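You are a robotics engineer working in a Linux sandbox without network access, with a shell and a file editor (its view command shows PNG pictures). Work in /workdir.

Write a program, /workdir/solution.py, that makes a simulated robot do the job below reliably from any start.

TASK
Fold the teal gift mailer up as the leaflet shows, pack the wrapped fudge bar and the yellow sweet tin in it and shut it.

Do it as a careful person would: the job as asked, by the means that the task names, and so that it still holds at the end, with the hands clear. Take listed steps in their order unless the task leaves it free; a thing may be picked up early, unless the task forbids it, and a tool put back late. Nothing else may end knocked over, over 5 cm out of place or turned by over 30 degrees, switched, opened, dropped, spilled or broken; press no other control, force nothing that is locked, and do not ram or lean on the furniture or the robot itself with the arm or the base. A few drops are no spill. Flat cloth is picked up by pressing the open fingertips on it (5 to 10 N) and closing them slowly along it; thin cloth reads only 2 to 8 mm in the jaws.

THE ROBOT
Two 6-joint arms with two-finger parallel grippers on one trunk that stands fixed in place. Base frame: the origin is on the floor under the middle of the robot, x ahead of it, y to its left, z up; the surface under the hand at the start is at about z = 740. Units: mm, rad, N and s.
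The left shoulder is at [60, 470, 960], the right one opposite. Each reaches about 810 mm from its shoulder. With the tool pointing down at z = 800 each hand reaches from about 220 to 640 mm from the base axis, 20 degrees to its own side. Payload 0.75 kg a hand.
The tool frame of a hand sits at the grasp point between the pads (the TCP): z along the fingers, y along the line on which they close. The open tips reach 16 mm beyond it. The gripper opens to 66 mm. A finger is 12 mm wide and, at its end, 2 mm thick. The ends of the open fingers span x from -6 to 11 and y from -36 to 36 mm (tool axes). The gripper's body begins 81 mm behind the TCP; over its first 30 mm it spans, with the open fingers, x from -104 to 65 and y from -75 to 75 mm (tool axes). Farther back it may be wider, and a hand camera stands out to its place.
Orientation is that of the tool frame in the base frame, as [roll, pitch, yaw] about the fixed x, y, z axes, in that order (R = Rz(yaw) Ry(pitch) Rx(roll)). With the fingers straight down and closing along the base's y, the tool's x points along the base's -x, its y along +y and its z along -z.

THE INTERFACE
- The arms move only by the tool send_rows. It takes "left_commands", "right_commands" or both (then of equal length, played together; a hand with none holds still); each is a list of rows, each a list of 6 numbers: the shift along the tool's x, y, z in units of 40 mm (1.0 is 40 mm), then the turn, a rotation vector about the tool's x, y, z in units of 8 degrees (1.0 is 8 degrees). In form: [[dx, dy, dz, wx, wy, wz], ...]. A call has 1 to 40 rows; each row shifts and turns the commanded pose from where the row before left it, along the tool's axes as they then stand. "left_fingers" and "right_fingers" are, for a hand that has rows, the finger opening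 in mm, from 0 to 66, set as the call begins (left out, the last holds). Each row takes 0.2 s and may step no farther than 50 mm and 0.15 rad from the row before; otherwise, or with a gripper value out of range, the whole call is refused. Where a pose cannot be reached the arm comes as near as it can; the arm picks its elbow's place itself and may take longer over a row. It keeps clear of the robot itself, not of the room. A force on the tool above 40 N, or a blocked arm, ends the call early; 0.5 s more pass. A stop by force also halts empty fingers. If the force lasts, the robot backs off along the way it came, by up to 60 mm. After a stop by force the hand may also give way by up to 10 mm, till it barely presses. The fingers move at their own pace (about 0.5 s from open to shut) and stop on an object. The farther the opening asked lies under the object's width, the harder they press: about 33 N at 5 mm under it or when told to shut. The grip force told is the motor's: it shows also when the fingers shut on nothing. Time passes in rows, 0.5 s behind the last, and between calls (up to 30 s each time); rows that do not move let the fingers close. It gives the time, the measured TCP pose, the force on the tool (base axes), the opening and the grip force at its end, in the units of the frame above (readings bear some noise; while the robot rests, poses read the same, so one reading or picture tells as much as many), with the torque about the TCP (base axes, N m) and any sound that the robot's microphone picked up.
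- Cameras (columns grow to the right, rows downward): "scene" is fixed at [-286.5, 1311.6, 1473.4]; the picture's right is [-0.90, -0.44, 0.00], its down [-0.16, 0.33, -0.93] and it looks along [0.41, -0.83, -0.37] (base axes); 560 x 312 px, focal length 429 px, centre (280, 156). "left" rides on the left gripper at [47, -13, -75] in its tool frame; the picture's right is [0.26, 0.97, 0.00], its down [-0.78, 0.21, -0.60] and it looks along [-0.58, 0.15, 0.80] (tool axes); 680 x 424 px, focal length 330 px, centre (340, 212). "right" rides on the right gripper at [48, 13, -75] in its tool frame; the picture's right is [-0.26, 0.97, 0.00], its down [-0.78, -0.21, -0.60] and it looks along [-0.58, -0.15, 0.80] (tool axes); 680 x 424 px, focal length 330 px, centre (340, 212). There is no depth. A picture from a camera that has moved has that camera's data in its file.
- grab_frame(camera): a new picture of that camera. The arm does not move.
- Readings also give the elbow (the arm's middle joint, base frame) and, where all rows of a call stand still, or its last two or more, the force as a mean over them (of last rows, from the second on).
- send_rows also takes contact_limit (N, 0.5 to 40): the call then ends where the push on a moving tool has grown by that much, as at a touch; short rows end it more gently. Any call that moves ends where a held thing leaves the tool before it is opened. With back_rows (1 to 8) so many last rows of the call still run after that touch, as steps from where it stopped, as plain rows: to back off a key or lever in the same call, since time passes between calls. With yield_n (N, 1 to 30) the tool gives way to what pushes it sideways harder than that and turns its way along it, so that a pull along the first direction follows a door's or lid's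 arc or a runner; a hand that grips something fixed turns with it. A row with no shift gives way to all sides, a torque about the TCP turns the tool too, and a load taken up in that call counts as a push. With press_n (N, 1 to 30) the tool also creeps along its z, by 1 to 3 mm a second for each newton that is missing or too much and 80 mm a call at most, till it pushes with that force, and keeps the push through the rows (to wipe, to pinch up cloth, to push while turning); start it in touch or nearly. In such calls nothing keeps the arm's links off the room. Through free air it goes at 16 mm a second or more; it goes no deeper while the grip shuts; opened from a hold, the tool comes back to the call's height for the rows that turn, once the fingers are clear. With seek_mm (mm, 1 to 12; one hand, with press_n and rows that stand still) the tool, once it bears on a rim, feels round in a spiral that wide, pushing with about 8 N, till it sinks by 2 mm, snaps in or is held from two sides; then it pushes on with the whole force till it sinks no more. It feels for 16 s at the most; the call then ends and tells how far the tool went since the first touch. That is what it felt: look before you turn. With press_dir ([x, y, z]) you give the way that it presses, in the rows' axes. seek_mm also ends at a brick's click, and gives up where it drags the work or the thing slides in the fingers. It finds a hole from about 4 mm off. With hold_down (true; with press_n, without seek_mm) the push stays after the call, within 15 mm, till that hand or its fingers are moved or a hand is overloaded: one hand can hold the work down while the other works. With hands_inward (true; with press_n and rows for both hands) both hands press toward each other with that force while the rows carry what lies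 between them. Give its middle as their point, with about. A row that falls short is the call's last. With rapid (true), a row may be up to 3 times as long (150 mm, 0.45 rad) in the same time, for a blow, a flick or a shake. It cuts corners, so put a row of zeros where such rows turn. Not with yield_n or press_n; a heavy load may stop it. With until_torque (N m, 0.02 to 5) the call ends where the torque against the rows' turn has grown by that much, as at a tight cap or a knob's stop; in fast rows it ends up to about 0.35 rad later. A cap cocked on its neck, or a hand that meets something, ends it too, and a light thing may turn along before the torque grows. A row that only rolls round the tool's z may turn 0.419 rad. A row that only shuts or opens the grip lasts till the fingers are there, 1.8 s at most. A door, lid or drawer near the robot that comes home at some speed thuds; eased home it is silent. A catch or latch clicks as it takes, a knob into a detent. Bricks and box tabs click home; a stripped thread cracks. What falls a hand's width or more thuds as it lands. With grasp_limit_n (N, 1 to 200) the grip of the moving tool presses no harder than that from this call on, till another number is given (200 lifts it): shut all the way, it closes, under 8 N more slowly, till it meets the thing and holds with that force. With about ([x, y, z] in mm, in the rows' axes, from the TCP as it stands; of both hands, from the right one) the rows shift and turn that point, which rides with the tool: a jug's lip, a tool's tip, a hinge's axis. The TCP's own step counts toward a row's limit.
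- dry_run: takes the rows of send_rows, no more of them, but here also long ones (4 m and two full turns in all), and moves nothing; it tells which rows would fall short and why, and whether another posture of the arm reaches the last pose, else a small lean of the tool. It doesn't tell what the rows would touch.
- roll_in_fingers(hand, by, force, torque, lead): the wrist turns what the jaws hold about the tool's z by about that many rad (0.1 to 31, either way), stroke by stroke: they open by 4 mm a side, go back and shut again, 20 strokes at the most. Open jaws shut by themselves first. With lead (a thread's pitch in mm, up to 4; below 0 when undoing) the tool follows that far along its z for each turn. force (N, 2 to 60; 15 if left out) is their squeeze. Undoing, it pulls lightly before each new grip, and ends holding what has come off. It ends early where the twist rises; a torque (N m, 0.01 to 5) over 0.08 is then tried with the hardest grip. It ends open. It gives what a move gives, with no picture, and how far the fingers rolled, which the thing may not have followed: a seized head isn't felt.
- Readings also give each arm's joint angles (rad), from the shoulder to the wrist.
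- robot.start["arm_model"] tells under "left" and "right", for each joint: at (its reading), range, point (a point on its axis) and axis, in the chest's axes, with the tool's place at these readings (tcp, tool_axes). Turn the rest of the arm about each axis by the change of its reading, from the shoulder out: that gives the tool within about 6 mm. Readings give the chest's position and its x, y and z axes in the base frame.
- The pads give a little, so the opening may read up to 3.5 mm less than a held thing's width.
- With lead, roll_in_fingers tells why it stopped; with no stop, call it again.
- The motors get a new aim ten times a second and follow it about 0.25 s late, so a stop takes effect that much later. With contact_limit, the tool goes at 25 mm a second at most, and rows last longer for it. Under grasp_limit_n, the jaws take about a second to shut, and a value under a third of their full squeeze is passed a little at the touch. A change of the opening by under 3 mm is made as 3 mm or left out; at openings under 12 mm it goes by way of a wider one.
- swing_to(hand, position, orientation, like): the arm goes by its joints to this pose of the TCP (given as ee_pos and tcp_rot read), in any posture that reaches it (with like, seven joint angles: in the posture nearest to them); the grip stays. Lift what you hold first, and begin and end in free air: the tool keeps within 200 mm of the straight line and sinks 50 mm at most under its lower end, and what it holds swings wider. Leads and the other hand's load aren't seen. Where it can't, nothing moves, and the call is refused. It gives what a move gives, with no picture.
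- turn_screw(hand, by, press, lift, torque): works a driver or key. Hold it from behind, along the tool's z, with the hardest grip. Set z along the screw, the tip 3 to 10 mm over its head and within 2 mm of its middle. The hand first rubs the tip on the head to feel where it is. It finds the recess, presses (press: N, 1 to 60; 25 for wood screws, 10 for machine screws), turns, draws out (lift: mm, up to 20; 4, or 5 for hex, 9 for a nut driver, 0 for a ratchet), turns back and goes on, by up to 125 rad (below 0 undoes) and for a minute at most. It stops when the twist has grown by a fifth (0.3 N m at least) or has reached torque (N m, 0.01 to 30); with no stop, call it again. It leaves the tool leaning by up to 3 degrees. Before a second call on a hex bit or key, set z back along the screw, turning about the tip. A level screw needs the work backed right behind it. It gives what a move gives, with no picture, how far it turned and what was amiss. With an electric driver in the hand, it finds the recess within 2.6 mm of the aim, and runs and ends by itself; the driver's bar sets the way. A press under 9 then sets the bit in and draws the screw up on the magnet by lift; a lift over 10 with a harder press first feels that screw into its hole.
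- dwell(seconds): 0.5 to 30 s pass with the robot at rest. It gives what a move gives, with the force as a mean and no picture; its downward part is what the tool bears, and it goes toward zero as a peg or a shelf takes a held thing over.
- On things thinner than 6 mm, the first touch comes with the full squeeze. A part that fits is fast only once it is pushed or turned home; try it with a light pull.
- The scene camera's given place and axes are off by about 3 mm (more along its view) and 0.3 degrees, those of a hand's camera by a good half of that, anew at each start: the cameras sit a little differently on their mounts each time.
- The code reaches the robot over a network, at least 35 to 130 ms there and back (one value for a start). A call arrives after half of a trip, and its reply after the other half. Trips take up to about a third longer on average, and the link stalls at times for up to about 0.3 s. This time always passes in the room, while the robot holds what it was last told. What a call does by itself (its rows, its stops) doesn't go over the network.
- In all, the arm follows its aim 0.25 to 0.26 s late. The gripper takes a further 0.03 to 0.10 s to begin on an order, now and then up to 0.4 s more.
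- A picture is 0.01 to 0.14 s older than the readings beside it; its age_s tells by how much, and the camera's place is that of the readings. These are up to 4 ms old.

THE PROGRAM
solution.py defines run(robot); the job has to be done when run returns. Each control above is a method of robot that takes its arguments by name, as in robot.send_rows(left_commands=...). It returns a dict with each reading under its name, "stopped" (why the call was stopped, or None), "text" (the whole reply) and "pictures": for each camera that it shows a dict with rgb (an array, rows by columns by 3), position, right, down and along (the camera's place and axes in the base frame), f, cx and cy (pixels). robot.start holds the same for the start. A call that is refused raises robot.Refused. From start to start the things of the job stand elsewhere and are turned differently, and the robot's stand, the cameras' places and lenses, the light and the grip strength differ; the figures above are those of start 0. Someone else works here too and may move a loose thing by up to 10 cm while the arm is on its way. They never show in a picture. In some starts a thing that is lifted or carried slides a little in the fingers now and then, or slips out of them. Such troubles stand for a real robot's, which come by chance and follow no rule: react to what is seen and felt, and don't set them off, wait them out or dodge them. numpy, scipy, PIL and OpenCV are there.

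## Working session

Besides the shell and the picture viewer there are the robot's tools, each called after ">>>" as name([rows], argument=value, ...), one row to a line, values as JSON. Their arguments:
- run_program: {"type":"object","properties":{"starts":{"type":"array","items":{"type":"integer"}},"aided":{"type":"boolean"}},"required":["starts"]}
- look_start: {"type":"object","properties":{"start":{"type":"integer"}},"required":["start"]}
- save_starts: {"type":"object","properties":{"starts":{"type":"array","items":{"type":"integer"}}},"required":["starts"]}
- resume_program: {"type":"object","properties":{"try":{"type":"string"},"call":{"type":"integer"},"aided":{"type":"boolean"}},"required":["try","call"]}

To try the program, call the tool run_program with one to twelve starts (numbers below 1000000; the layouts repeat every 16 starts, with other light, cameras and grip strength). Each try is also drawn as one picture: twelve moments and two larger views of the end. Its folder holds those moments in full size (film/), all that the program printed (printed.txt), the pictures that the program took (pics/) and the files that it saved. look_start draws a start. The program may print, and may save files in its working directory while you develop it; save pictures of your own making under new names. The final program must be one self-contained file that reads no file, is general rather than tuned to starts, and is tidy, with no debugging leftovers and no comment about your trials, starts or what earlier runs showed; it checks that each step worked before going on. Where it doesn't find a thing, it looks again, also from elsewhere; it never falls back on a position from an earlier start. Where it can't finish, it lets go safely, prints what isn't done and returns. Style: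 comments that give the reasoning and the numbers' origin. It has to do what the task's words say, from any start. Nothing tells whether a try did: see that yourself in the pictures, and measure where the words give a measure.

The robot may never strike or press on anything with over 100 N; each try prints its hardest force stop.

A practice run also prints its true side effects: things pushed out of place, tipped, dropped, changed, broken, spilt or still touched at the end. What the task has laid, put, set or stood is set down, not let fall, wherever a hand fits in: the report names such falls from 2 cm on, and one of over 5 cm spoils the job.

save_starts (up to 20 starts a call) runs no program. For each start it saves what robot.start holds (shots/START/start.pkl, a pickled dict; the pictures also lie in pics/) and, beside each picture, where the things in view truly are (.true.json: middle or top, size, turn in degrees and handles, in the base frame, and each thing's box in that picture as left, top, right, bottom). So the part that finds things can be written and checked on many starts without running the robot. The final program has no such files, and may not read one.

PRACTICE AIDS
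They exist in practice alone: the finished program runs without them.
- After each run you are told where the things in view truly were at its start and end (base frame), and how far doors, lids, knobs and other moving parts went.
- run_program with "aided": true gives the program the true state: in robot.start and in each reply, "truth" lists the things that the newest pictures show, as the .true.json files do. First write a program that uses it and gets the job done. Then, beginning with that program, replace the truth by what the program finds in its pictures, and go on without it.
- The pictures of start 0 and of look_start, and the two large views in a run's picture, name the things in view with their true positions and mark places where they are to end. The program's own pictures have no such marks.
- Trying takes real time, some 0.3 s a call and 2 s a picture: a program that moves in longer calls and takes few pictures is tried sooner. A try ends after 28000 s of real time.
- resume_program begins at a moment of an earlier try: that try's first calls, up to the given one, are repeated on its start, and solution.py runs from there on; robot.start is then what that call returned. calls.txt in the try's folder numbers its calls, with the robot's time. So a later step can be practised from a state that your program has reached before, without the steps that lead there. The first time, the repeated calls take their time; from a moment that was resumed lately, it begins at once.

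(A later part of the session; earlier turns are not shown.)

```bash
cd /workdir && wc -l src/*.py && cat src/a_base.py src/b_motion.py
```

```text
  145 src/a_base.py
  224 src/b_motion.py
  220 src/c_blank.py
  106 src/d_survey.py
  148 src/dev.py
   74 src/e_model.py
  114 src/f_route.py
  235 src/g_sight.py
  115 src/h_things.py
  315 src/k_work.py
  153 src/l_close.py
  118 src/m_job.py
 1967 total
import re

import cv2
import numpy as np
from scipy import ndimage as ndi
from scipy.linalg import block_diag
from scipy.optimize import least_squares
from scipy.spatial.transform import Rotation

TABLE = 740.0                        # height of the work top, from the task sheet
UP = np.array([0.0, 0.0, 1.0])
DOWN = np.diag([-1.0, 1.0, -1.0])    # fingers straight down, closing along the base's y
TIP = np.array([3.3, 0.0, 16.0])     # middle of the two fingertip edges in the tool frame
JOINTS = [0, 1, 3, 4, 5, 6]          # the third of the seven readings is a dummy


class Failed(Exception):
    """A step that could not be brought to its end."""


def vec(*a):
    return np.array(a, float)


def unit(v):
    return np.asarray(v, float) / np.linalg.norm(v)


def rot(w):
    """Rotation matrix of a rotation vector."""
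    t = np.sqrt(w[0] * w[0] + w[1] * w[1] + w[2] * w[2])
    if t < 1e-12:
        return np.eye(3)
    x, y, z = w[0] / t, w[1] / t, w[2] / t
    k = np.array([[0, -z, y], [z, 0, -x], [-y, x, 0]])
    return np.eye(3) + np.sin(t) * k + (1 - np.cos(t)) * k @ k


def rotvec(m):
    return Rotation.from_matrix(m).as_rotvec()


def rx(deg):
    return rot((np.radians(deg), 0, 0))


def ry(deg):
    return rot((0, np.radians(deg), 0))


def rz(deg):
    return rot((0, 0, np.radians(deg)))


def sind(deg):
    return np.sin(np.radians(deg))


def cosd(deg):
    return np.cos(np.radians(deg))


class Pose:
    """A rigid frame: origin p and axes R (columns)."""

    def __init__(self, p, R):
        self.p, self.R = np.array(p, float), np.array(R, float)

    def __matmul__(self, other):
        if isinstance(other, Pose):
            return Pose(self.R @ other.p + self.p, self.R @ other.R)
        return np.asarray(other, float) @ self.R.T + self.p

    def inv(self):
        return Pose(-self.R.T @ self.p, self.R.T)

    def moved(self, d):
        return Pose(self.p + d, self.R)

    def toward(self, other, u):
        return Pose(self.p + (other.p - self.p) * u, self.R @ rot(rotvec(self.R.T @ other.R) * u))

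    def gap(self, other):
        """Distance in mm and angle in rad to another pose."""
        return np.linalg.norm(other.p - self.p), np.linalg.norm(rotvec(self.R.T @ other.R))

    def yaw(self):
        return np.degrees(np.arctan2(self.R[1, 0], self.R[0, 0]))


def flat(x, y, yaw):
    """A frame that lies on the work top."""
    return Pose((x, y, TABLE), rz(yaw))


class Chain:
    """Kinematics of one arm, from robot.start["arm_model"]."""

    def __init__(self, start, name):
        m = start["arm_model"][name]
        chest = Pose(start["chest position"], np.array(start["chest axes"]).T)
        self.at = np.array(m["at"])[JOINTS]
        self.range = np.array(m["range"])[JOINTS]
        self.point = chest @ np.array(m["point"])[JOINTS]
        self.axis = np.array([unit(chest.R @ a) for a in np.array(m["axis"])[JOINTS]])
        axes = Rotation.from_matrix(np.array(m["tool_axes"]).T).as_matrix()
        self.tool = chest @ Pose(m["tcp"], axes)

    def links(self, q):
        """Tool pose, and a point on and the direction of each joint's axis."""
        R, t, points, axes = np.eye(3), np.zeros(3), [], []
        for point, axis, turn in zip(self.point, self.axis, q - self.at):
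            points.append(R @ point + t)
            axes.append(R @ axis)
            step = rot(axis * turn)
            t = R @ (point - step @ point) + t
            R = R @ step
        return Pose(t, R) @ self.tool, np.array(points), np.array(axes)

    def fk(self, q):
        return self.links(q)[0]

    def ik(self, goal, q):
        """Joint angles nearest to q for a tool pose, and what is left of the error (mm)."""
        q = np.array(q, float)
        for _ in range(40):
            tool, points, axes = self.links(q)
            err = np.r_[goal.p - tool.p, 200 * rotvec(goal.R @ tool.R.T)]
            if np.linalg.norm(err) < 0.05:
                break
            jac = np.vstack([np.cross(axes, tool.p - points).T, 200 * axes.T])
            step = np.linalg.solve(jac.T @ jac + 25 * np.eye(6), jac.T @ err)
            q = np.clip(q + step * min(1, 0.3 / np.abs(step).max()), *self.range.T)
        return q, np.linalg.norm(err)

    def gravity(self, q):
        """Rough gravity torque at each joint (N m); link masses typical of such an arm."""
        tool, pts, axes = self.links(q)
        mass = vec(0.8, 0.35, 0.4, 0.2, 0.7)
        middle = np.vstack([(pts[1:5] + pts[2:6]) / 2, tool @ (-8, 0, -95)])
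        out = np.zeros(6)
        for j in range(1, 6):
            lever = (mass[j - 1:, None] * (middle[j - 1:] - pts[j])).sum(0) / 1000
            out[j] = np.cross(lever, -9.81 * UP) @ axes[j]
        return out


# ---------------------------------------------------------------- moving the arms

STIFFNESS = vec(90, 265, 240, 40, 95, 20)     # N m/rad of each joint: reported torque over its lag


class Hand:
    """One arm: its calibration, its commanded pose and its soft joints.

    All poses outside this class are true poses of the fingertips' middle (TIP).
    """

    def __init__(self, start, name):
        self.name, self.side = name, 1 if name == "left" else -1
        self.chain = Chain(start, name)
        self.zero = np.zeros(6)              # true joint angle minus its reading
        self.shift = np.zeros(3)             # error of the arm's foot
        self.q = self.chain.at.copy()
        self.read(start)
        self.command = self.reading
        pic = start["pictures"][name]
        self.lens = dict(f=pic["f"], cx=pic["cx"], cy=pic["cy"], size=pic["rgb"].shape[:2])
        self.mount0 = self.reading.inv() @ camera_pose(pic)
        self.mount = self.mount0             # camera in the tool frame
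        # A joint rests short of its command by sag + friction, both growing with its
        # load (rad, and rad per N m); starting values, refined in learn().
        self.sag, self.sag_load = np.zeros(6), vec(0, -2.3, -3.0, -8.0, -4.0, 0) / 1000
        self.friction = vec(5.0, 3.0, 2.0, 3.0, 2.0, 5.0) / 1000
        self.friction_load = vec(0, 1.2, 1.4, 0, 0, 0) / 1000
        self.way = np.zeros(6)               # the side of its friction each joint stands on
        self.aim = self.q.copy()             # the joint readings last aimed at
        self.holds = None                    # its unloaded pose while it grips the mailer

    def read(self, reply):
        n = self.name
        self.reading = Pose(reply[n + "_ee_pos"], Rotation.from_euler("xyz", reply[n + "_tcp_rot"]).as_matrix())
        self.q = self.chain.ik(self.reading, np.array(reply[n + "_joint angles"])[JOINTS])[0]
        self.opening = reply[n + "_opening"]
        self.force = np.array(reply[n + "_ft_force"])

    def tool(self, q=None):
        return self.chain.fk((self.q if q is None else q) + self.zero).moved(self.shift)

    def tip(self, q=None):
        tool = self.tool(q)
        return Pose(tool @ TIP, tool.R)

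    def goal(self):
        return self.tip(self.aim)

    def camera(self, q=None):
        return self.tool(q) @ self.mount

    def joints_for(self, tip, near):
        q, err = self.chain.ik(Pose(tip @ -TIP - self.shift, tip.R), near + self.zero)
        return q - self.zero, err

    def solve(self, tip):
        """Joint readings for a pose, in the usual posture: elbow up, wrist bent downward."""
        wrist = tip @ (0, 0, -216) - self.chain.point[1]
        waist = -self.side * np.arctan2(wrist[1], wrist[0])
        seed = vec(waist, 0.4, 1.2, 0, 1.5, 0)
        start = self.chain.fk(seed)
        roll = (start.R.T @ tip.R)[:2, 0]
        seed[5] = np.arctan2(roll[1], roll[0]) * np.sign(start.R[:, 2] @ self.chain.links(seed)[2][5])
        q, err = self.joints_for(tip, seed)
        if abs(q[5]) > 3:                    # at the end of the roll: the other way round
            q, err = min((q, err), self.joints_for(tip, q * (1, 1, 1, 1, 1, -1)), key=lambda found: found[1])
        return q, err

    def arc(self, tip, lowest=0):
        """Poses on the way to tip that turn each joint evenly, kept above a height."""
        q, err = self.solve(tip)
        if err > 3:
            raise Failed("the %s hand cannot reach %s" % (self.name, np.round(tip.p)))
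        count = int(np.abs(q - self.aim).max() / 0.08) + 2
        poses = [self.tip(self.aim + (q - self.aim) * u) for u in np.linspace(0, 1, count)[1:-1]]
        return [p.moved(UP * max(0, lowest - p.p[2])) for p in poses] + [tip]

    def loaded(self, tip, force, point=None):
        """Where to send the fingertips so that, held up at tip, they push with this force (at a point)."""
        q = self.joints_for(tip, self.aim)[0]
        _, points, axes = self.chain.links(q + self.zero)
        return self.tip(q + np.cross(axes, (tip.p if point is None else point) - self.shift - points) @ force / 1000 / STIFFNESS)

    def lag(self, q, way):
        load = self.chain.gravity(q)
        return self.sag + self.sag_load * load + way * (self.friction + self.friction_load * np.abs(load))

    def rows(self, path):
        """Rows that take the fingertips through a list of poses, leading each joint by its lag."""
        qs, q = [], self.aim
        for pose in path:
            q, err = self.joints_for(pose, q)
            if err > 3:
                raise Failed("the %s hand cannot reach %s" % (self.name, np.round(pose.p)))
            qs.append(q)
        rows, last = [], self.aim
        for q in qs:
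            # the lead changes sides over 2 mrad of travel, so that a resting joint is not shaken
            self.way = np.clip(self.way + (q - last) / 0.001, -1, 1)
            last = q
            target = self.chain.fk(q + self.lag(q, self.way))
            step = self.command.inv() @ target
            turn = rotvec(step.R)
            scale = min(1, 48 / max(np.linalg.norm(step.p), 1e-6), 0.145 / max(np.linalg.norm(turn), 1e-6))
            rows.append([float(v) for v in np.r_[step.p / 40, turn / np.radians(8)] * scale])
            self.command = self.command @ Pose(step.p * scale, rot(turn * scale))
        self.aim = last
        return rows

    def learn(self, gain=0.8):
        """After a move through free air, what is left of the error is sag."""
        if np.abs(self.aim - self.q).max() < 0.15 and np.linalg.norm(self.force) < 18:
            self.sag += gain * np.clip(self.aim - self.q, -0.02, 0.02)

    def error(self):
        return self.tip().p - self.goal().p


def camera_pose(pic):
    axes = np.array([pic["right"], pic["down"], pic["along"]]).T
    return Pose(pic["position"], Rotation.from_matrix(axes).as_matrix())


def efforts(hand, keys):
    """Running length of a list of key poses, in mm; a radian of the tool or of a joint counts as 250."""
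    q, out = hand.aim, [0.0]
    for a, b in zip(keys, keys[1:]):
        new = hand.joints_for(b, q)[0]
        shift, turn = a.gap(b)
        out.append(out[-1] + max(shift, 250 * turn, 250 * np.abs(new - q).max(), 1e-3))
        q = new
    return np.array(out)


def sample(keys, effort, count):
    """count poses along a list of key poses, evenly spaced in effort, without the first."""
    out = []
    for e in np.linspace(0, effort[-1], count + 1)[1:]:
        i = min(np.searchsorted(effort, e), len(keys) - 1)
        out.append(keys[i - 1].toward(keys[i], (e - effort[i - 1]) / (effort[i] - effort[i - 1])))
    return out


class Rig:
    """Both arms and the cameras."""

    def __init__(self, robot):
        self.robot = robot
        self.left, self.right = Hand(robot.start, "left"), Hand(robot.start, "right")
        self.hands = (self.left, self.right)
        self.reply = robot.start
        self.box = None                      # the mailer, as last seen or folded
        self.things = {}                     # where the fudge bar and the tin were last seen

    def other(self, hand):
        return self.left if hand is self.right else self.right

    def take(self, reply):
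        self.reply = reply
        for hand in self.hands:
            hand.read(reply)
        return reply

    def move(self, paths, speed=150, fingers=None, free=False, rest=0, **options):
        """Take hands along their key poses ({hand: [pose, ...]}), together, at speed mm/s.

        With free, the hands touch nothing, so what they lag by is learned as sag.
        Returns False if a force ended the move early.
        """
        keys = {h: [h.goal()] + ([p] if isinstance(p, Pose) else list(p)) for h, p in paths.items()}
        effort = {h: efforts(h, ks) for h, ks in keys.items()}
        count = int(np.ceil(max(e[-1] for e in effort.values()) / (0.2 * min(speed, 170))))
        poses = {h: sample(ks, effort[h], count) + [ks[-1]] * rest for h, ks in keys.items()}
        left, slips = count + rest, 0
        while left > 0:
            args = {h.name + "_commands": h.rows(p[-left:][:40]) for h, p in poses.items()}
            args.update({h.name + "_fingers": float(w) for h, w in (fingers or {}).items()})
            stop = self.take(self.robot.send_rows(**args, **options))["stopped"]
            if not stop:
                left -= 40
                continue
            # After any stop the robot takes the measured poses of both hands as their commands.
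            for hand in self.hands:
                poses.setdefault(hand, [hand.goal()] * left)
                hand.command, hand.aim, hand.way = hand.reading, hand.q.copy(), np.zeros(6)
            slips += 1
            if "left the tool" not in stop or slips > 3:      # card sliding out of half-shut jaws is no reason to halt
                return False
            left = max(left - int(re.search(r"\d+", stop).group()) + 1, 1)
        for hand in paths:
            if free is True or (free and hand in free):
                hand.learn()
        return True

    def place(self, paths, speed=150, fingers=None, within=1.2):
        """Move through free air and end within so many mm of the goal."""
        sag = {h: h.sag.copy() for h in paths}
        done = self.move(paths, speed, fingers, free=True, rest=1)
        for _ in range(3):
            off = {h: np.linalg.norm(h.error()) for h in paths if np.linalg.norm(h.error()) > within}
            if not off or not done:
                break
            goals = {h: h.goal() for h in off}
            for hand in off:
                hand.aim = hand.q.copy()
            # a hand that gets no nearer is not sagging: it is held up by something
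            done = self.move(goals, 40, free=True) and all(np.linalg.norm(h.error()) < max(5, 0.7 * off[h]) for h in off)
        if not done:
            for hand in paths:
                hand.sag = sag[hand]
            raise Failed("a hand was held up on its way")

    def grip(self, fingers, rows=4, **options):
        self.move({h: h.goal() for h in fingers}, fingers=fingers, rest=rows - 1, **options)

    def look(self, hand):
        """A picture from a hand's camera, with the joint readings it was taken at."""
        pic = dict(self.robot.grab_frame(camera=hand.name)["pictures"][hand.name])
        reading = camera_pose(pic) @ hand.mount0.inv()
        pic.update(hand.lens, hand=hand, q=hand.chain.ik(reading, hand.q)[0], opening=hand.opening)
        return pic
```

```bash
cd /workdir && cat src/c_blank.py src/d_survey.py src/f_route.py
```

```text
# ---------------------------------------------------------------- the flat blank
# The mailer's frame: origin under the middle of its floor, x toward the lid, y to the left.

CARD = 2.8
# Left half of the blank's outline in mm, measured in rectified pictures.
HALF_OUTLINE = np.array([
    (272, 0), (272, 50), (270.3, 58), (265.6, 65.1), (258.4, 69.8), (250, 71.5), (218.5, 71.5), (218.5, 76.7),
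    (211.5, 76.7), (194, 128), (161.5, 128), (150, 120.5), (140, 113), (130, 103), (122, 91), (118, 80),
    (117.5, 76.7), (114.2, 76.7), (114.2, 85), (112, 85), (111, 109), (97.5, 133), (60, 133), (56.5, 129),
    (56.5, 85), (54.3, 85), (54.3, 149.3), (50.3, 149.3), (50.3, 156), (48, 215), (-48, 215), (-50.3, 156),
    (-50.3, 149.3), (-54.3, 149.3), (-54.3, 85), (-56.5, 85), (-56.5, 129), (-60, 133), (-97.5, 133),
    (-111, 109), (-112, 85), (-114.2, 85), (-114.2, 10), (-107, 7), (-104, 0)], float)
OUTLINE = np.vstack([HALF_OUTLINE, (HALF_OUTLINE * (1, -1))[-2:0:-1]])


def tealness(rgb):
    """About 0.5 on the card and -0.2 on the wood, whatever the light."""
    f = rgb.astype("f4") + 6
    return (f[..., 1] + f[..., 2] - 2 * f[..., 0]) / f.sum(-1)


def project(points, camera, pic):
    """Pixels (array indices) and depths of points, for a camera pose in their frame."""
    c = (np.asarray(points, float) - camera.p) @ camera.R
    depth = np.maximum(c[..., 2:], 1.0)
    return c[..., :2] / depth * pic["f"] + (pic["cx"] - 0.5, pic["cy"] - 0.5), c[..., 2]


def rays(pixels, pic):
    uv = (np.asarray(pixels, float) + 0.5 - (pic["cx"], pic["cy"])) / pic["f"]
    return np.c_[uv, np.ones(len(uv))]


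def on_plane(directions, camera, height):
    d = directions @ camera.R.T
    return camera.p + d * ((height - camera.p[2]) / np.minimum(d[:, 2], -0.05))[:, None]


def pixels_of(mask, most):
    v, u = np.nonzero(mask)
    pick = np.linspace(0, len(u) - 1, min(most, len(u))).astype(int)
    return np.c_[u[pick], v[pick]]


def finger_corners(sign, opening):
    """Corners of a finger's hull in the tool frame, measured with the other hand's camera."""
    out = []
    for z, x0, x1, y0, y1 in ((16, -2, 8.5, 0, 1.5), (-40, -19, 22, 3.5, 22), (-68, -28, 32, 5, 27)):
        out += [(x, sign * (opening / 2 + y), z) for x in (x0, x1) for y in (y0, y1)]
    return np.array(out)


def finger_mask(pic, margin=9):
    """Where a hand camera's own fingers hide the view."""
    mask = np.zeros(pic.get("size") or pic["rgb"].shape[:2], "u1")
    if "hand" in pic:
        for sign in (1, -1):
            uv, _ = project(finger_corners(sign, pic["opening"]), pic["hand"].mount, pic)
            cv2.fillConvexPoly(mask, cv2.convexHull(np.clip(uv, -5000, 5000).astype("i4")), 1)
        mask = cv2.dilate(mask, cv2.getStructuringElement(cv2.MORPH_ELLIPSE, (2 * margin + 1,) * 2))
    return mask > 0


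def card_and_wood(pic):
    """Masks of the mailer (without the leaflet's small drawings) and of what clearly is not card."""
    soft = cv2.GaussianBlur(pic["rgb"], (0, 0), 1.2)
    teal, bright, seen = tealness(soft), soft.max(-1), ~finger_mask(pic)
    card = ndi.binary_opening((teal > 0.25) & (bright > 30) & seen, np.ones((3, 3)))
    labels, _ = ndi.label(card)
    sizes = np.bincount(labels.ravel())
    sizes[0] = 0
    return (sizes > 0.1 * sizes.max())[labels] & card, (teal < -0.05) & (bright > 50) & seen


def outline_distance():
    """Signed distance to the blank's outline, as a function of points in its frame."""
    mask = np.zeros((900, 900), "u1")
    cv2.fillPoly(mask, [np.round((OUTLINE[:, ::-1] + 450) * 16).astype("i4")], 1, shift=4)
    field = ndi.distance_transform_edt(1 - mask) - ndi.distance_transform_edt(mask)
    return lambda p: ndi.map_coordinates(field, (p[:, :2] + 450).T, order=1, mode="nearest")


DISTANCE = outline_distance()


def blank_rays(pic):
    """Rays through the card's rim, through the card, and through the wood around it."""
    card, wood = card_and_wood(pic)
    rim = card & ~ndi.binary_erosion(card, border_value=1) & ndi.binary_dilation(wood, iterations=4)
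    around = wood & (ndi.distance_transform_edt(~card) < 40)
    return [rays(pixels_of(m, n), pic) for m, n in ((rim, 300), (card, 200), (around, 200))]


def misfit(rim, card, wood):
    return np.r_[DISTANCE(rim), np.maximum(DISTANCE(card), 0), np.minimum(DISTANCE(wood), 0)]


def search_blank(pic, camera):
    """Best pose of the flat blank for one picture, from no guess; with its mean misfit in mm."""
    points = [on_plane(r, camera, TABLE + CARD) for r in blank_rays(pic)]
    if len(points[0]) < 100:
        return None, np.inf
    middle = np.median(points[1], 0)

    def residual(x):
        back = flat(*x).inv()
        return misfit(*(back @ p for p in points))

    seeds = [(*(middle - rz(yaw) @ (dx, dy, 0))[:2], yaw)
             for yaw in range(-180, 180, 12) for dx in range(-60, 181, 30) for dy in range(-120, 121, 30)]
    seeds.sort(key=lambda x: np.minimum(np.abs(residual(x)), 40).mean())
    fits = [least_squares(residual, x, loss="cauchy", f_scale=6, max_nfev=25).x for x in seeds[:5]]
    scores = [np.minimum(np.abs(residual(x)), 20).mean() for x in fits]
    return flat(*fits[int(np.argmin(scores))]), min(scores)


def nudged(camera, x):
    """A camera pose shifted by x[:3] mm and turned by x[3:] / 300 rad, which moves the view alike."""
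    return Pose(camera.p + x[:3], rot(x[3:] / 300) @ camera.R)


def rim_points(step=3.0):
    points, normals = [], []
    for a, b in zip(OUTLINE, np.roll(OUTLINE, -1, 0)):
        along, length = unit(b - a), np.linalg.norm(b - a)
        for u in np.arange(2, length - 1.9, step):
            points.append((*(a + along * u), CARD))
            normals.append((along[1], -along[0], 0))
    return np.array(points), np.array(normals)


def find_rim(pic, camera, points, normals, reach):
    """Where card turns to wood along each normal, within reach pixels of where it is expected."""
    uv, depth = project(points, camera, pic)
    along = project(points + np.cross(normals, UP), camera, pic)[0] - uv
    across = np.c_[along[:, 1], -along[:, 0]] / np.maximum(np.linalg.norm(along, axis=1), 1e-6)[:, None]
    across *= np.sign(((project(points + normals, camera, pic)[0] - uv) * across).sum(1))[:, None]
    steps = np.arange(-reach - 3, reach + 3.01, 0.5)
    grid = (uv[:, None] + across[:, None] * steps[:, None]).astype("f4")
    line = cv2.remap(cv2.GaussianBlur(pic["rgb"].astype("f4"), (0, 0), 0.7), grid, None, cv2.INTER_LINEAR)
    hidden = cv2.remap(finger_mask(pic).astype("u1"), grid, None, cv2.INTER_NEAREST, borderValue=1).any(1)
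    teal, colour = tealness(line), line[..., 1:].mean(-1) - line[..., 0]
    half = (colour[:, :2].mean(1) + colour[:, -2:].mean(1)) / 2
    k, i = np.argmax(colour < half[:, None], 1).clip(1), np.arange(len(uv))
    offset = steps[k - 1] + 0.5 * (colour[i, k - 1] - half) / (colour[i, k - 1] - colour[i, k] + 1e-6)
    good = (depth > 0) & ~hidden & (teal[:, 0] > 0.2) & (teal[:, -1] < 0) & (np.abs(offset) <= reach)
    return points[good], (uv + across * offset[:, None])[good], across[good]


def view_of_blank(pic, camera):
    """Refine a camera pose in the flat blank's frame. Returns it with its whitening matrix, or None."""
    directions = blank_rays(pic)
    if len(directions[0]) < 100:
        return None

    def rough(x):
        cam = nudged(camera, x)
        return np.r_[misfit(*(on_plane(d, cam, CARD) for d in directions)), x[:3] / 5, x[3:] / 8]

    x = np.zeros(6)
    for scale in (20, 6, 2):
        x = least_squares(rough, x, loss="cauchy", f_scale=scale, x_scale=5, max_nfev=25).x
    camera = nudged(camera, x)
    for reach in (8, 4, 2.5):
        points, found, across = find_rim(pic, camera, *rim_points(), reach)
        if len(points) < 100:
            return None
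        fit = least_squares(lambda x: ((project(points, nudged(camera, x), pic)[0] - found) * across).sum(1),
                            np.zeros(6), loss="cauchy", f_scale=reach / 5)
        camera = nudged(camera, fit.x)
    if np.median(np.abs(fit.fun)) > 0.8:
        return None
    # Errors along one edge go together, so they count as 1.5 px each; the readings add 0.5 mm.
    spread = np.linalg.inv(fit.jac.T @ fit.jac + 1e-4 * np.eye(6)) * 1.5 ** 2 + np.diag([0.25] * 3 + [0.1] * 3)
    return camera, np.linalg.cholesky(np.linalg.inv(spread)).T


# Likely size of an arm's errors: six joint zeros, the camera's shift and turn on its mount (the
# task sheet's figures), and the shift of the arm's foot.
ERROR_SPREAD = np.r_[np.radians([1, 0.7, 0.7, 3, 3, 3]), [2] * 3, np.radians([0.25] * 3), [2.5] * 2]


def fit_arms(hands, views, breaks):
    """Fit joint zeros, camera mounts and the blank's poses to views (picture, camera, whitening).

    The blank lies anew from each view in breaks on. Returns its last pose and the misfit of the whole.
    """
    def apply(x):
        for hand, y in zip(hands, x[:28].reshape(2, 14) * ERROR_SPREAD):
            hand.zero, hand.shift = y[:6], vec(y[12], y[13], 0)
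            hand.mount = Pose(hand.mount0.p + y[6:9], rot(y[9:12]) @ hand.mount0.R)
        return [flat(*b) for b in x[28:].reshape(-1, 3)]

    def residual(x):
        blanks, out = apply(x), []
        for i, (pic, seen, whiten) in enumerate(views):
            camera = blanks[np.searchsorted(breaks, i, "right")].inv() @ pic["hand"].camera(pic["q"])
            out.append(whiten @ np.r_[camera.p - seen.p, 300 * rotvec(camera.R @ seen.R.T)])
        return np.r_[np.ravel(out), x[:28]]

    guesses = [camera_pose(views[i][0]) @ views[i][1].inv() for i in [0] + breaks]
    start = np.r_[np.zeros(28), np.ravel([(*g.p[:2], g.yaw()) for g in guesses])]
    fit = least_squares(residual, start, method="lm", ftol=1e-3)
    return apply(fit.x)[-1], 2 * fit.cost


def calibrate(hands, views):
    """Calibrate the arms, allowing for the blank having been moved between two views."""
    breaks, cost = [], fit_arms(hands, views, [])[1]
    while cost > 9 * len(views) and len(breaks) < 2:       # six numbers a view, each off by about 1
        tries = [sorted(breaks + [i]) for i in range(1, len(views)) if i not in breaks]
        costs = [fit_arms(hands, views, t)[1] for t in tries]
        if min(costs) > cost - 30:
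            break
        breaks, cost = tries[int(np.argmin(costs))], min(costs)
    blank, cost = fit_arms(hands, views, breaks)
    note("calibration", len(views), breaks, round(cost))
    return blank, cost / len(views)


# ---------------------------------------------------------------- finding the blank, calibrating the arms

AIRSPACE = (250, -270, 860), (450, 200, 1050)     # for looking round: clear of the robot's platform and the leaflet


def parked(hand):
    """Out of the other hand's way, high enough for the lid and the leaflet."""
    return Pose((300, hand.side * 300 - 80, 1030), DOWN)


def viewpoint(hand, target, R, distance):
    """The fingertip pose with axes R whose camera looks at target from so far."""
    camera = target - R @ hand.mount.R[:, 2] * distance
    return Pose(camera + R @ (TIP - hand.mount.p), R)


def overlook(hand, target, distance, yaw=0):
    """The steepest view of target that the arm reaches."""
    for pitch in (30, 20, 10, 0, -10, -20):
        pose = viewpoint(hand, target, rz(yaw) @ ry(pitch) @ DOWN, distance)
        pose.p = np.clip(pose.p, *AIRSPACE)
        q, err = hand.solve(pose)
        if err < 0.5 and q[2] > 0.3:
            break
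    return hand.tip(q)


def find_blank(rig):
    """A first idea of where the blank lies: the scene camera tells the right hand where to look."""
    scene = rig.robot.start["pictures"]["scene"]
    guess, _ = search_blank(scene, camera_pose(scene))
    spots = [vec(380, y, TABLE) for y in (-150, 0, -280)]      # a sweep over the table, if that fails
    for spot in ([guess @ (40, 0, 0)] if guess else []) + spots:
        pose = overlook(rig.right, spot, 370)
        rig.move({rig.left: rig.left.arc(parked(rig.left)), rig.right: rig.right.arc(pose)}, free=True, rest=2)
        pic = rig.look(rig.right)
        found, score = search_blank(pic, rig.right.camera(pic["q"]))
        if score < 5 and card_and_wood(pic)[0].sum() > 25000:     # half of the blank, at this distance
            return found
    raise Failed("the mailer was not found")


def plan_views(hand, target, count):
    """Joint angles of the views of target that together tell the most about the arm's errors."""
    options = []
    for yaw in range(-105, 106, 30):
        for pitch in (-25, 0, 25, 50):
            for roll in (-40, -15, 15, 40):
                R = rz(yaw) @ ry(pitch) @ rx(roll) @ DOWN
                pose = viewpoint(hand, target, R, 270)
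                pose.p = np.clip(pose.p, *AIRSPACE)
                camera = Pose(pose @ -TIP, R) @ hand.mount
                sight = (target - camera.p) @ camera.R
                if sight[2] < 0.95 * np.linalg.norm(sight) or unit(target - camera.p)[2] > -0.62:
                    continue
                q, err = hand.solve(pose)
                wrist = hand.chain.links(q)[1][4]
                if err < 0.5 and q[2] > 0.35 and abs(q[3]) < 1.7 and q[4] > 0.4 and abs(q[5]) < 2.6 and wrist[2] > 950:
                    options.append((q, view_jacobian(hand, q, target)))
    knowledge, chosen = np.eye(14), []
    while options and len(chosen) < count:
        best = max(range(len(options)), key=lambda i: np.linalg.slogdet(knowledge + options[i][1].T @ options[i][1])[1])
        q, jac = options.pop(best)
        knowledge += jac.T @ jac
        chosen.append(q)
    tour = [hand.aim]
    while chosen:
        tour.append(chosen.pop(int(np.argmin([np.abs(q - tour[-1]).max() for q in chosen]))))
    return tour[1:]


def view_jacobian(hand, q, target):
    """How each of an arm's errors shifts (mm) and turns (0.3 degrees) the target in the camera's eyes."""
    tool, points, axes = hand.chain.links(q)
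    eye, none = tool @ hand.mount.p, np.zeros(3)
    columns = [np.r_[np.cross(a, target - p), a] for p, a in zip(points, axes)]
    columns += [np.r_[a, none] for a in tool.R.T] + [np.r_[np.cross(a, target - eye), a] for a in tool.R.T]
    columns += [np.r_[a, none] for a in np.eye(3)[:2]]
    return np.array(columns).T * ERROR_SPREAD * np.repeat([1, 200], 3)[:, None]


def survey(rig):
    """Calibrate both arms on the flat blank and return its pose."""
    for _ in range(3):
        blank, views = find_blank(rig), []
        for hand in (rig.right, rig.left):
            other = rig.other(hand)
            rig.move({other: other.arc(parked(other))}, 200, free=True)
            for q in plan_views(hand, blank @ (35, 0, 0), 7):
                rig.move({hand: hand.arc(hand.tip(q), lowest=850)}, 200, free=True, rest=3)
                pic = rig.look(hand)
                camera = hand.camera(pic["q"])
                view = view_of_blank(pic, blank.inv() @ camera)
                if view is None:                         # it may have been moved
                    found = search_blank(pic, camera)[0]
                    view = found and view_of_blank(pic, found.inv() @ camera)
                    blank = found if view else blank
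                if view:
                    views.append((pic, *view))
        if all(sum(v[0]["hand"] is h for v in views) >= 5 for h in rig.hands):
            blank, misfit_per_view = calibrate(rig.hands, views)
            if misfit_per_view < 20:
                return blank
    raise Failed("the arms could not be calibrated on the blank")


# ---------------------------------------------------------------- ways through free air

def block(x, y, z, pose=Pose((0, 0, 0), np.eye(3))):
    """An obstacle: its inverse frame and its lower and upper corner."""
    return (pose.inv(), *np.array([x, y, z], float).T)


FAR = 2000
ROOM = [block((-FAR, FAR), (-FAR, FAR), (0, TABLE + 20)),               # the work top with what lies flat on it
        block((-FAR, 180), (-FAR, FAR), (0, 850)),                      # the robot's platform and its safety margin
        block((745, FAR), (-FAR, FAR), (0, FAR)),                       # the wall
        block((680, FAR), (225, FAR), (0, 885)),                        # the window sill
        block((0, FAR), (-FAR, -305), (-FAR, 340), Pose((400, 0, TABLE), ry(31)))]     # the leaflet's corner
LEVER = vec(450, 500, 400, 150, 220, 100)      # mm that the hand sweeps for a radian of each joint


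def balls(hand, q, opening):
    """Centres and radii of balls that cover a hand and its arm, from the task sheet's measures."""
    tool, joints, _ = hand.chain.links(q + hand.zero)
    parts = [(2, sign * (opening / 2 + y), z, r) for sign in (1, -1)
             for y, z, r in ((1, 11, 6), (4, 0, 8), (8, -16, 13), (12, -36, 19), (16, -60, 26))]
    parts += [(-4, y, -96, 29) for y in (-56, -28, 0, 28, 56)]
    parts += [(0, 0, -145, 40), (0, 0, -200, 40), (-81, 0, -110, 36), (-45, 0, -120, 22), (53, -13 * hand.side, -86, 20)]
    parts = np.array(parts, float)
    arm = np.vstack([np.linspace(joints[4], joints[2], 7)[1:], np.linspace(joints[2], joints[1], 5)[1:-1]])
    return np.vstack([tool @ parts[:, :3], arm]) + hand.shift, np.r_[parts[:, 3], [35] * len(arm)]


def obstacles(box):
    """The room and the mailer's panels, as arrays for clearance()."""
    blocks = list(ROOM)
    for name in PANELS if box else ():
        outline = PANELS[name][3]
        blocks.append((box.frame(name).inv(), outline.min(0), outline.max(0)))
    return [np.array(column) for column in zip(*((b.R, b.p, lo, hi) for b, lo, hi in blocks))]


def clearance(own, blocks, other):
    """The least distance of an arm's balls from the blocks and from the other arm's balls."""
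    centres, radii = own
    R, p, lo, hi = blocks
    local = R @ centres.T + p[..., None]
    outside = np.maximum(lo[..., None] - local, local - hi[..., None])
    distance = np.linalg.norm(np.maximum(outside, 0), axis=1) + np.minimum(outside.max(1), 0)
    between = np.linalg.norm(centres[:, None] - other[0], axis=2) - other[1] - 10
    return min((distance - radii).min(), (between.min(1) - radii).min())


def route(rig, hand, tip, opening, margin=25):
    """Key poses to tip that keep a margin from everything: a random tree search in joint space."""
    goal, err = hand.solve(tip)
    if err > 3:
        raise Failed("the %s hand cannot reach %s" % (hand.name, np.round(tip.p)))
    other = rig.other(hand)
    blocks, other = obstacles(rig.box), balls(other, other.aim, other.opening)
    ends = np.array([hand.aim, goal])
    room = np.array([clearance(balls(hand, q, opening), blocks, other) for q in ends])

    def length(d):
        return np.linalg.norm(d * LEVER, axis=-1)

    def linked(a, b):
        for u in random.permutation(np.linspace(0, 1, int(length(b - a) / 15) + 2)[1:]):
            q = a + (b - a) * u
            # close to its ends the way may be as tight as they are
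            if clearance(balls(hand, q, opening), blocks, other) < min(margin, *(room - 2 + 0.12 * length(ends - q))):
                return False
        return True

    def nearest(tree, q):
        return tree[int(np.argmin(length(np.array([way[-1] for way in tree]) - q)))]

    random = np.random.default_rng(0)
    trees, found = [[[q]] for q in ends], linked(*ends) and list(ends)
    for i in range(0 if found else 3000):
        q = ends[0] + (ends[1] - ends[0]) * random.uniform(-0.1, 1.1) + random.normal(size=6) * vec(.4, .35, .45, .4, .4, .5)
        q = np.clip(q, *hand.chain.range.T)
        q[[2, 4]] = np.maximum(q[[2, 4]], 0.35)           # off the stretched elbow and the straight wrist
        way = nearest(trees[i % 2], q)
        q = way[-1] + (q - way[-1]) * min(1, random.uniform(30, 200) / length(q - way[-1]))
        if linked(way[-1], q):
            trees[i % 2].append(way + [q])
            rest = nearest(trees[1 - i % 2], q)
            if linked(q, rest[-1]):
                found = (way + [q] + rest[::-1])[::1 - 2 * (i % 2)]
                break
    if not found:
        raise Failed("no free way for the %s hand" % hand.name)
    poses = []
    while len(found) > 1:
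        last = next(k for k in range(len(found) - 1, 0, -1) if k == 1 or linked(found[0], found[k]))
        count = int(np.abs(found[last] - found[0]).max() / 0.08) + 2
        poses += [hand.tip(q) for q in np.linspace(found[0], found[last], count)[1:]]
        found = found[last:]
    return poses[:-1] + [tip]


def travel(rig, poses, fingers=None):
    """Through free air to {hand: pose}, one hand after the other."""
    fingers = fingers or {}

    def room_at_goal(hand):
        other = rig.other(hand)
        return clearance(balls(hand, hand.solve(poses[hand])[0], 66), obstacles(None), balls(other, other.aim, 66))

    for hand in sorted(poses, key=lambda h: room_at_goal(h) < 25):
        opening = {hand: fingers[hand]} if hand in fingers else {}
        if not opening and max(hand.goal().gap(poses[hand])) < 0.1:
            continue
        way = route(rig, hand, poses[hand], max([hand.opening, *opening.values()]))
        if not rig.move({hand: way}, 170, opening, free=True, rest=1):
            raise Failed("the %s hand met something on its way" % hand.name)
```

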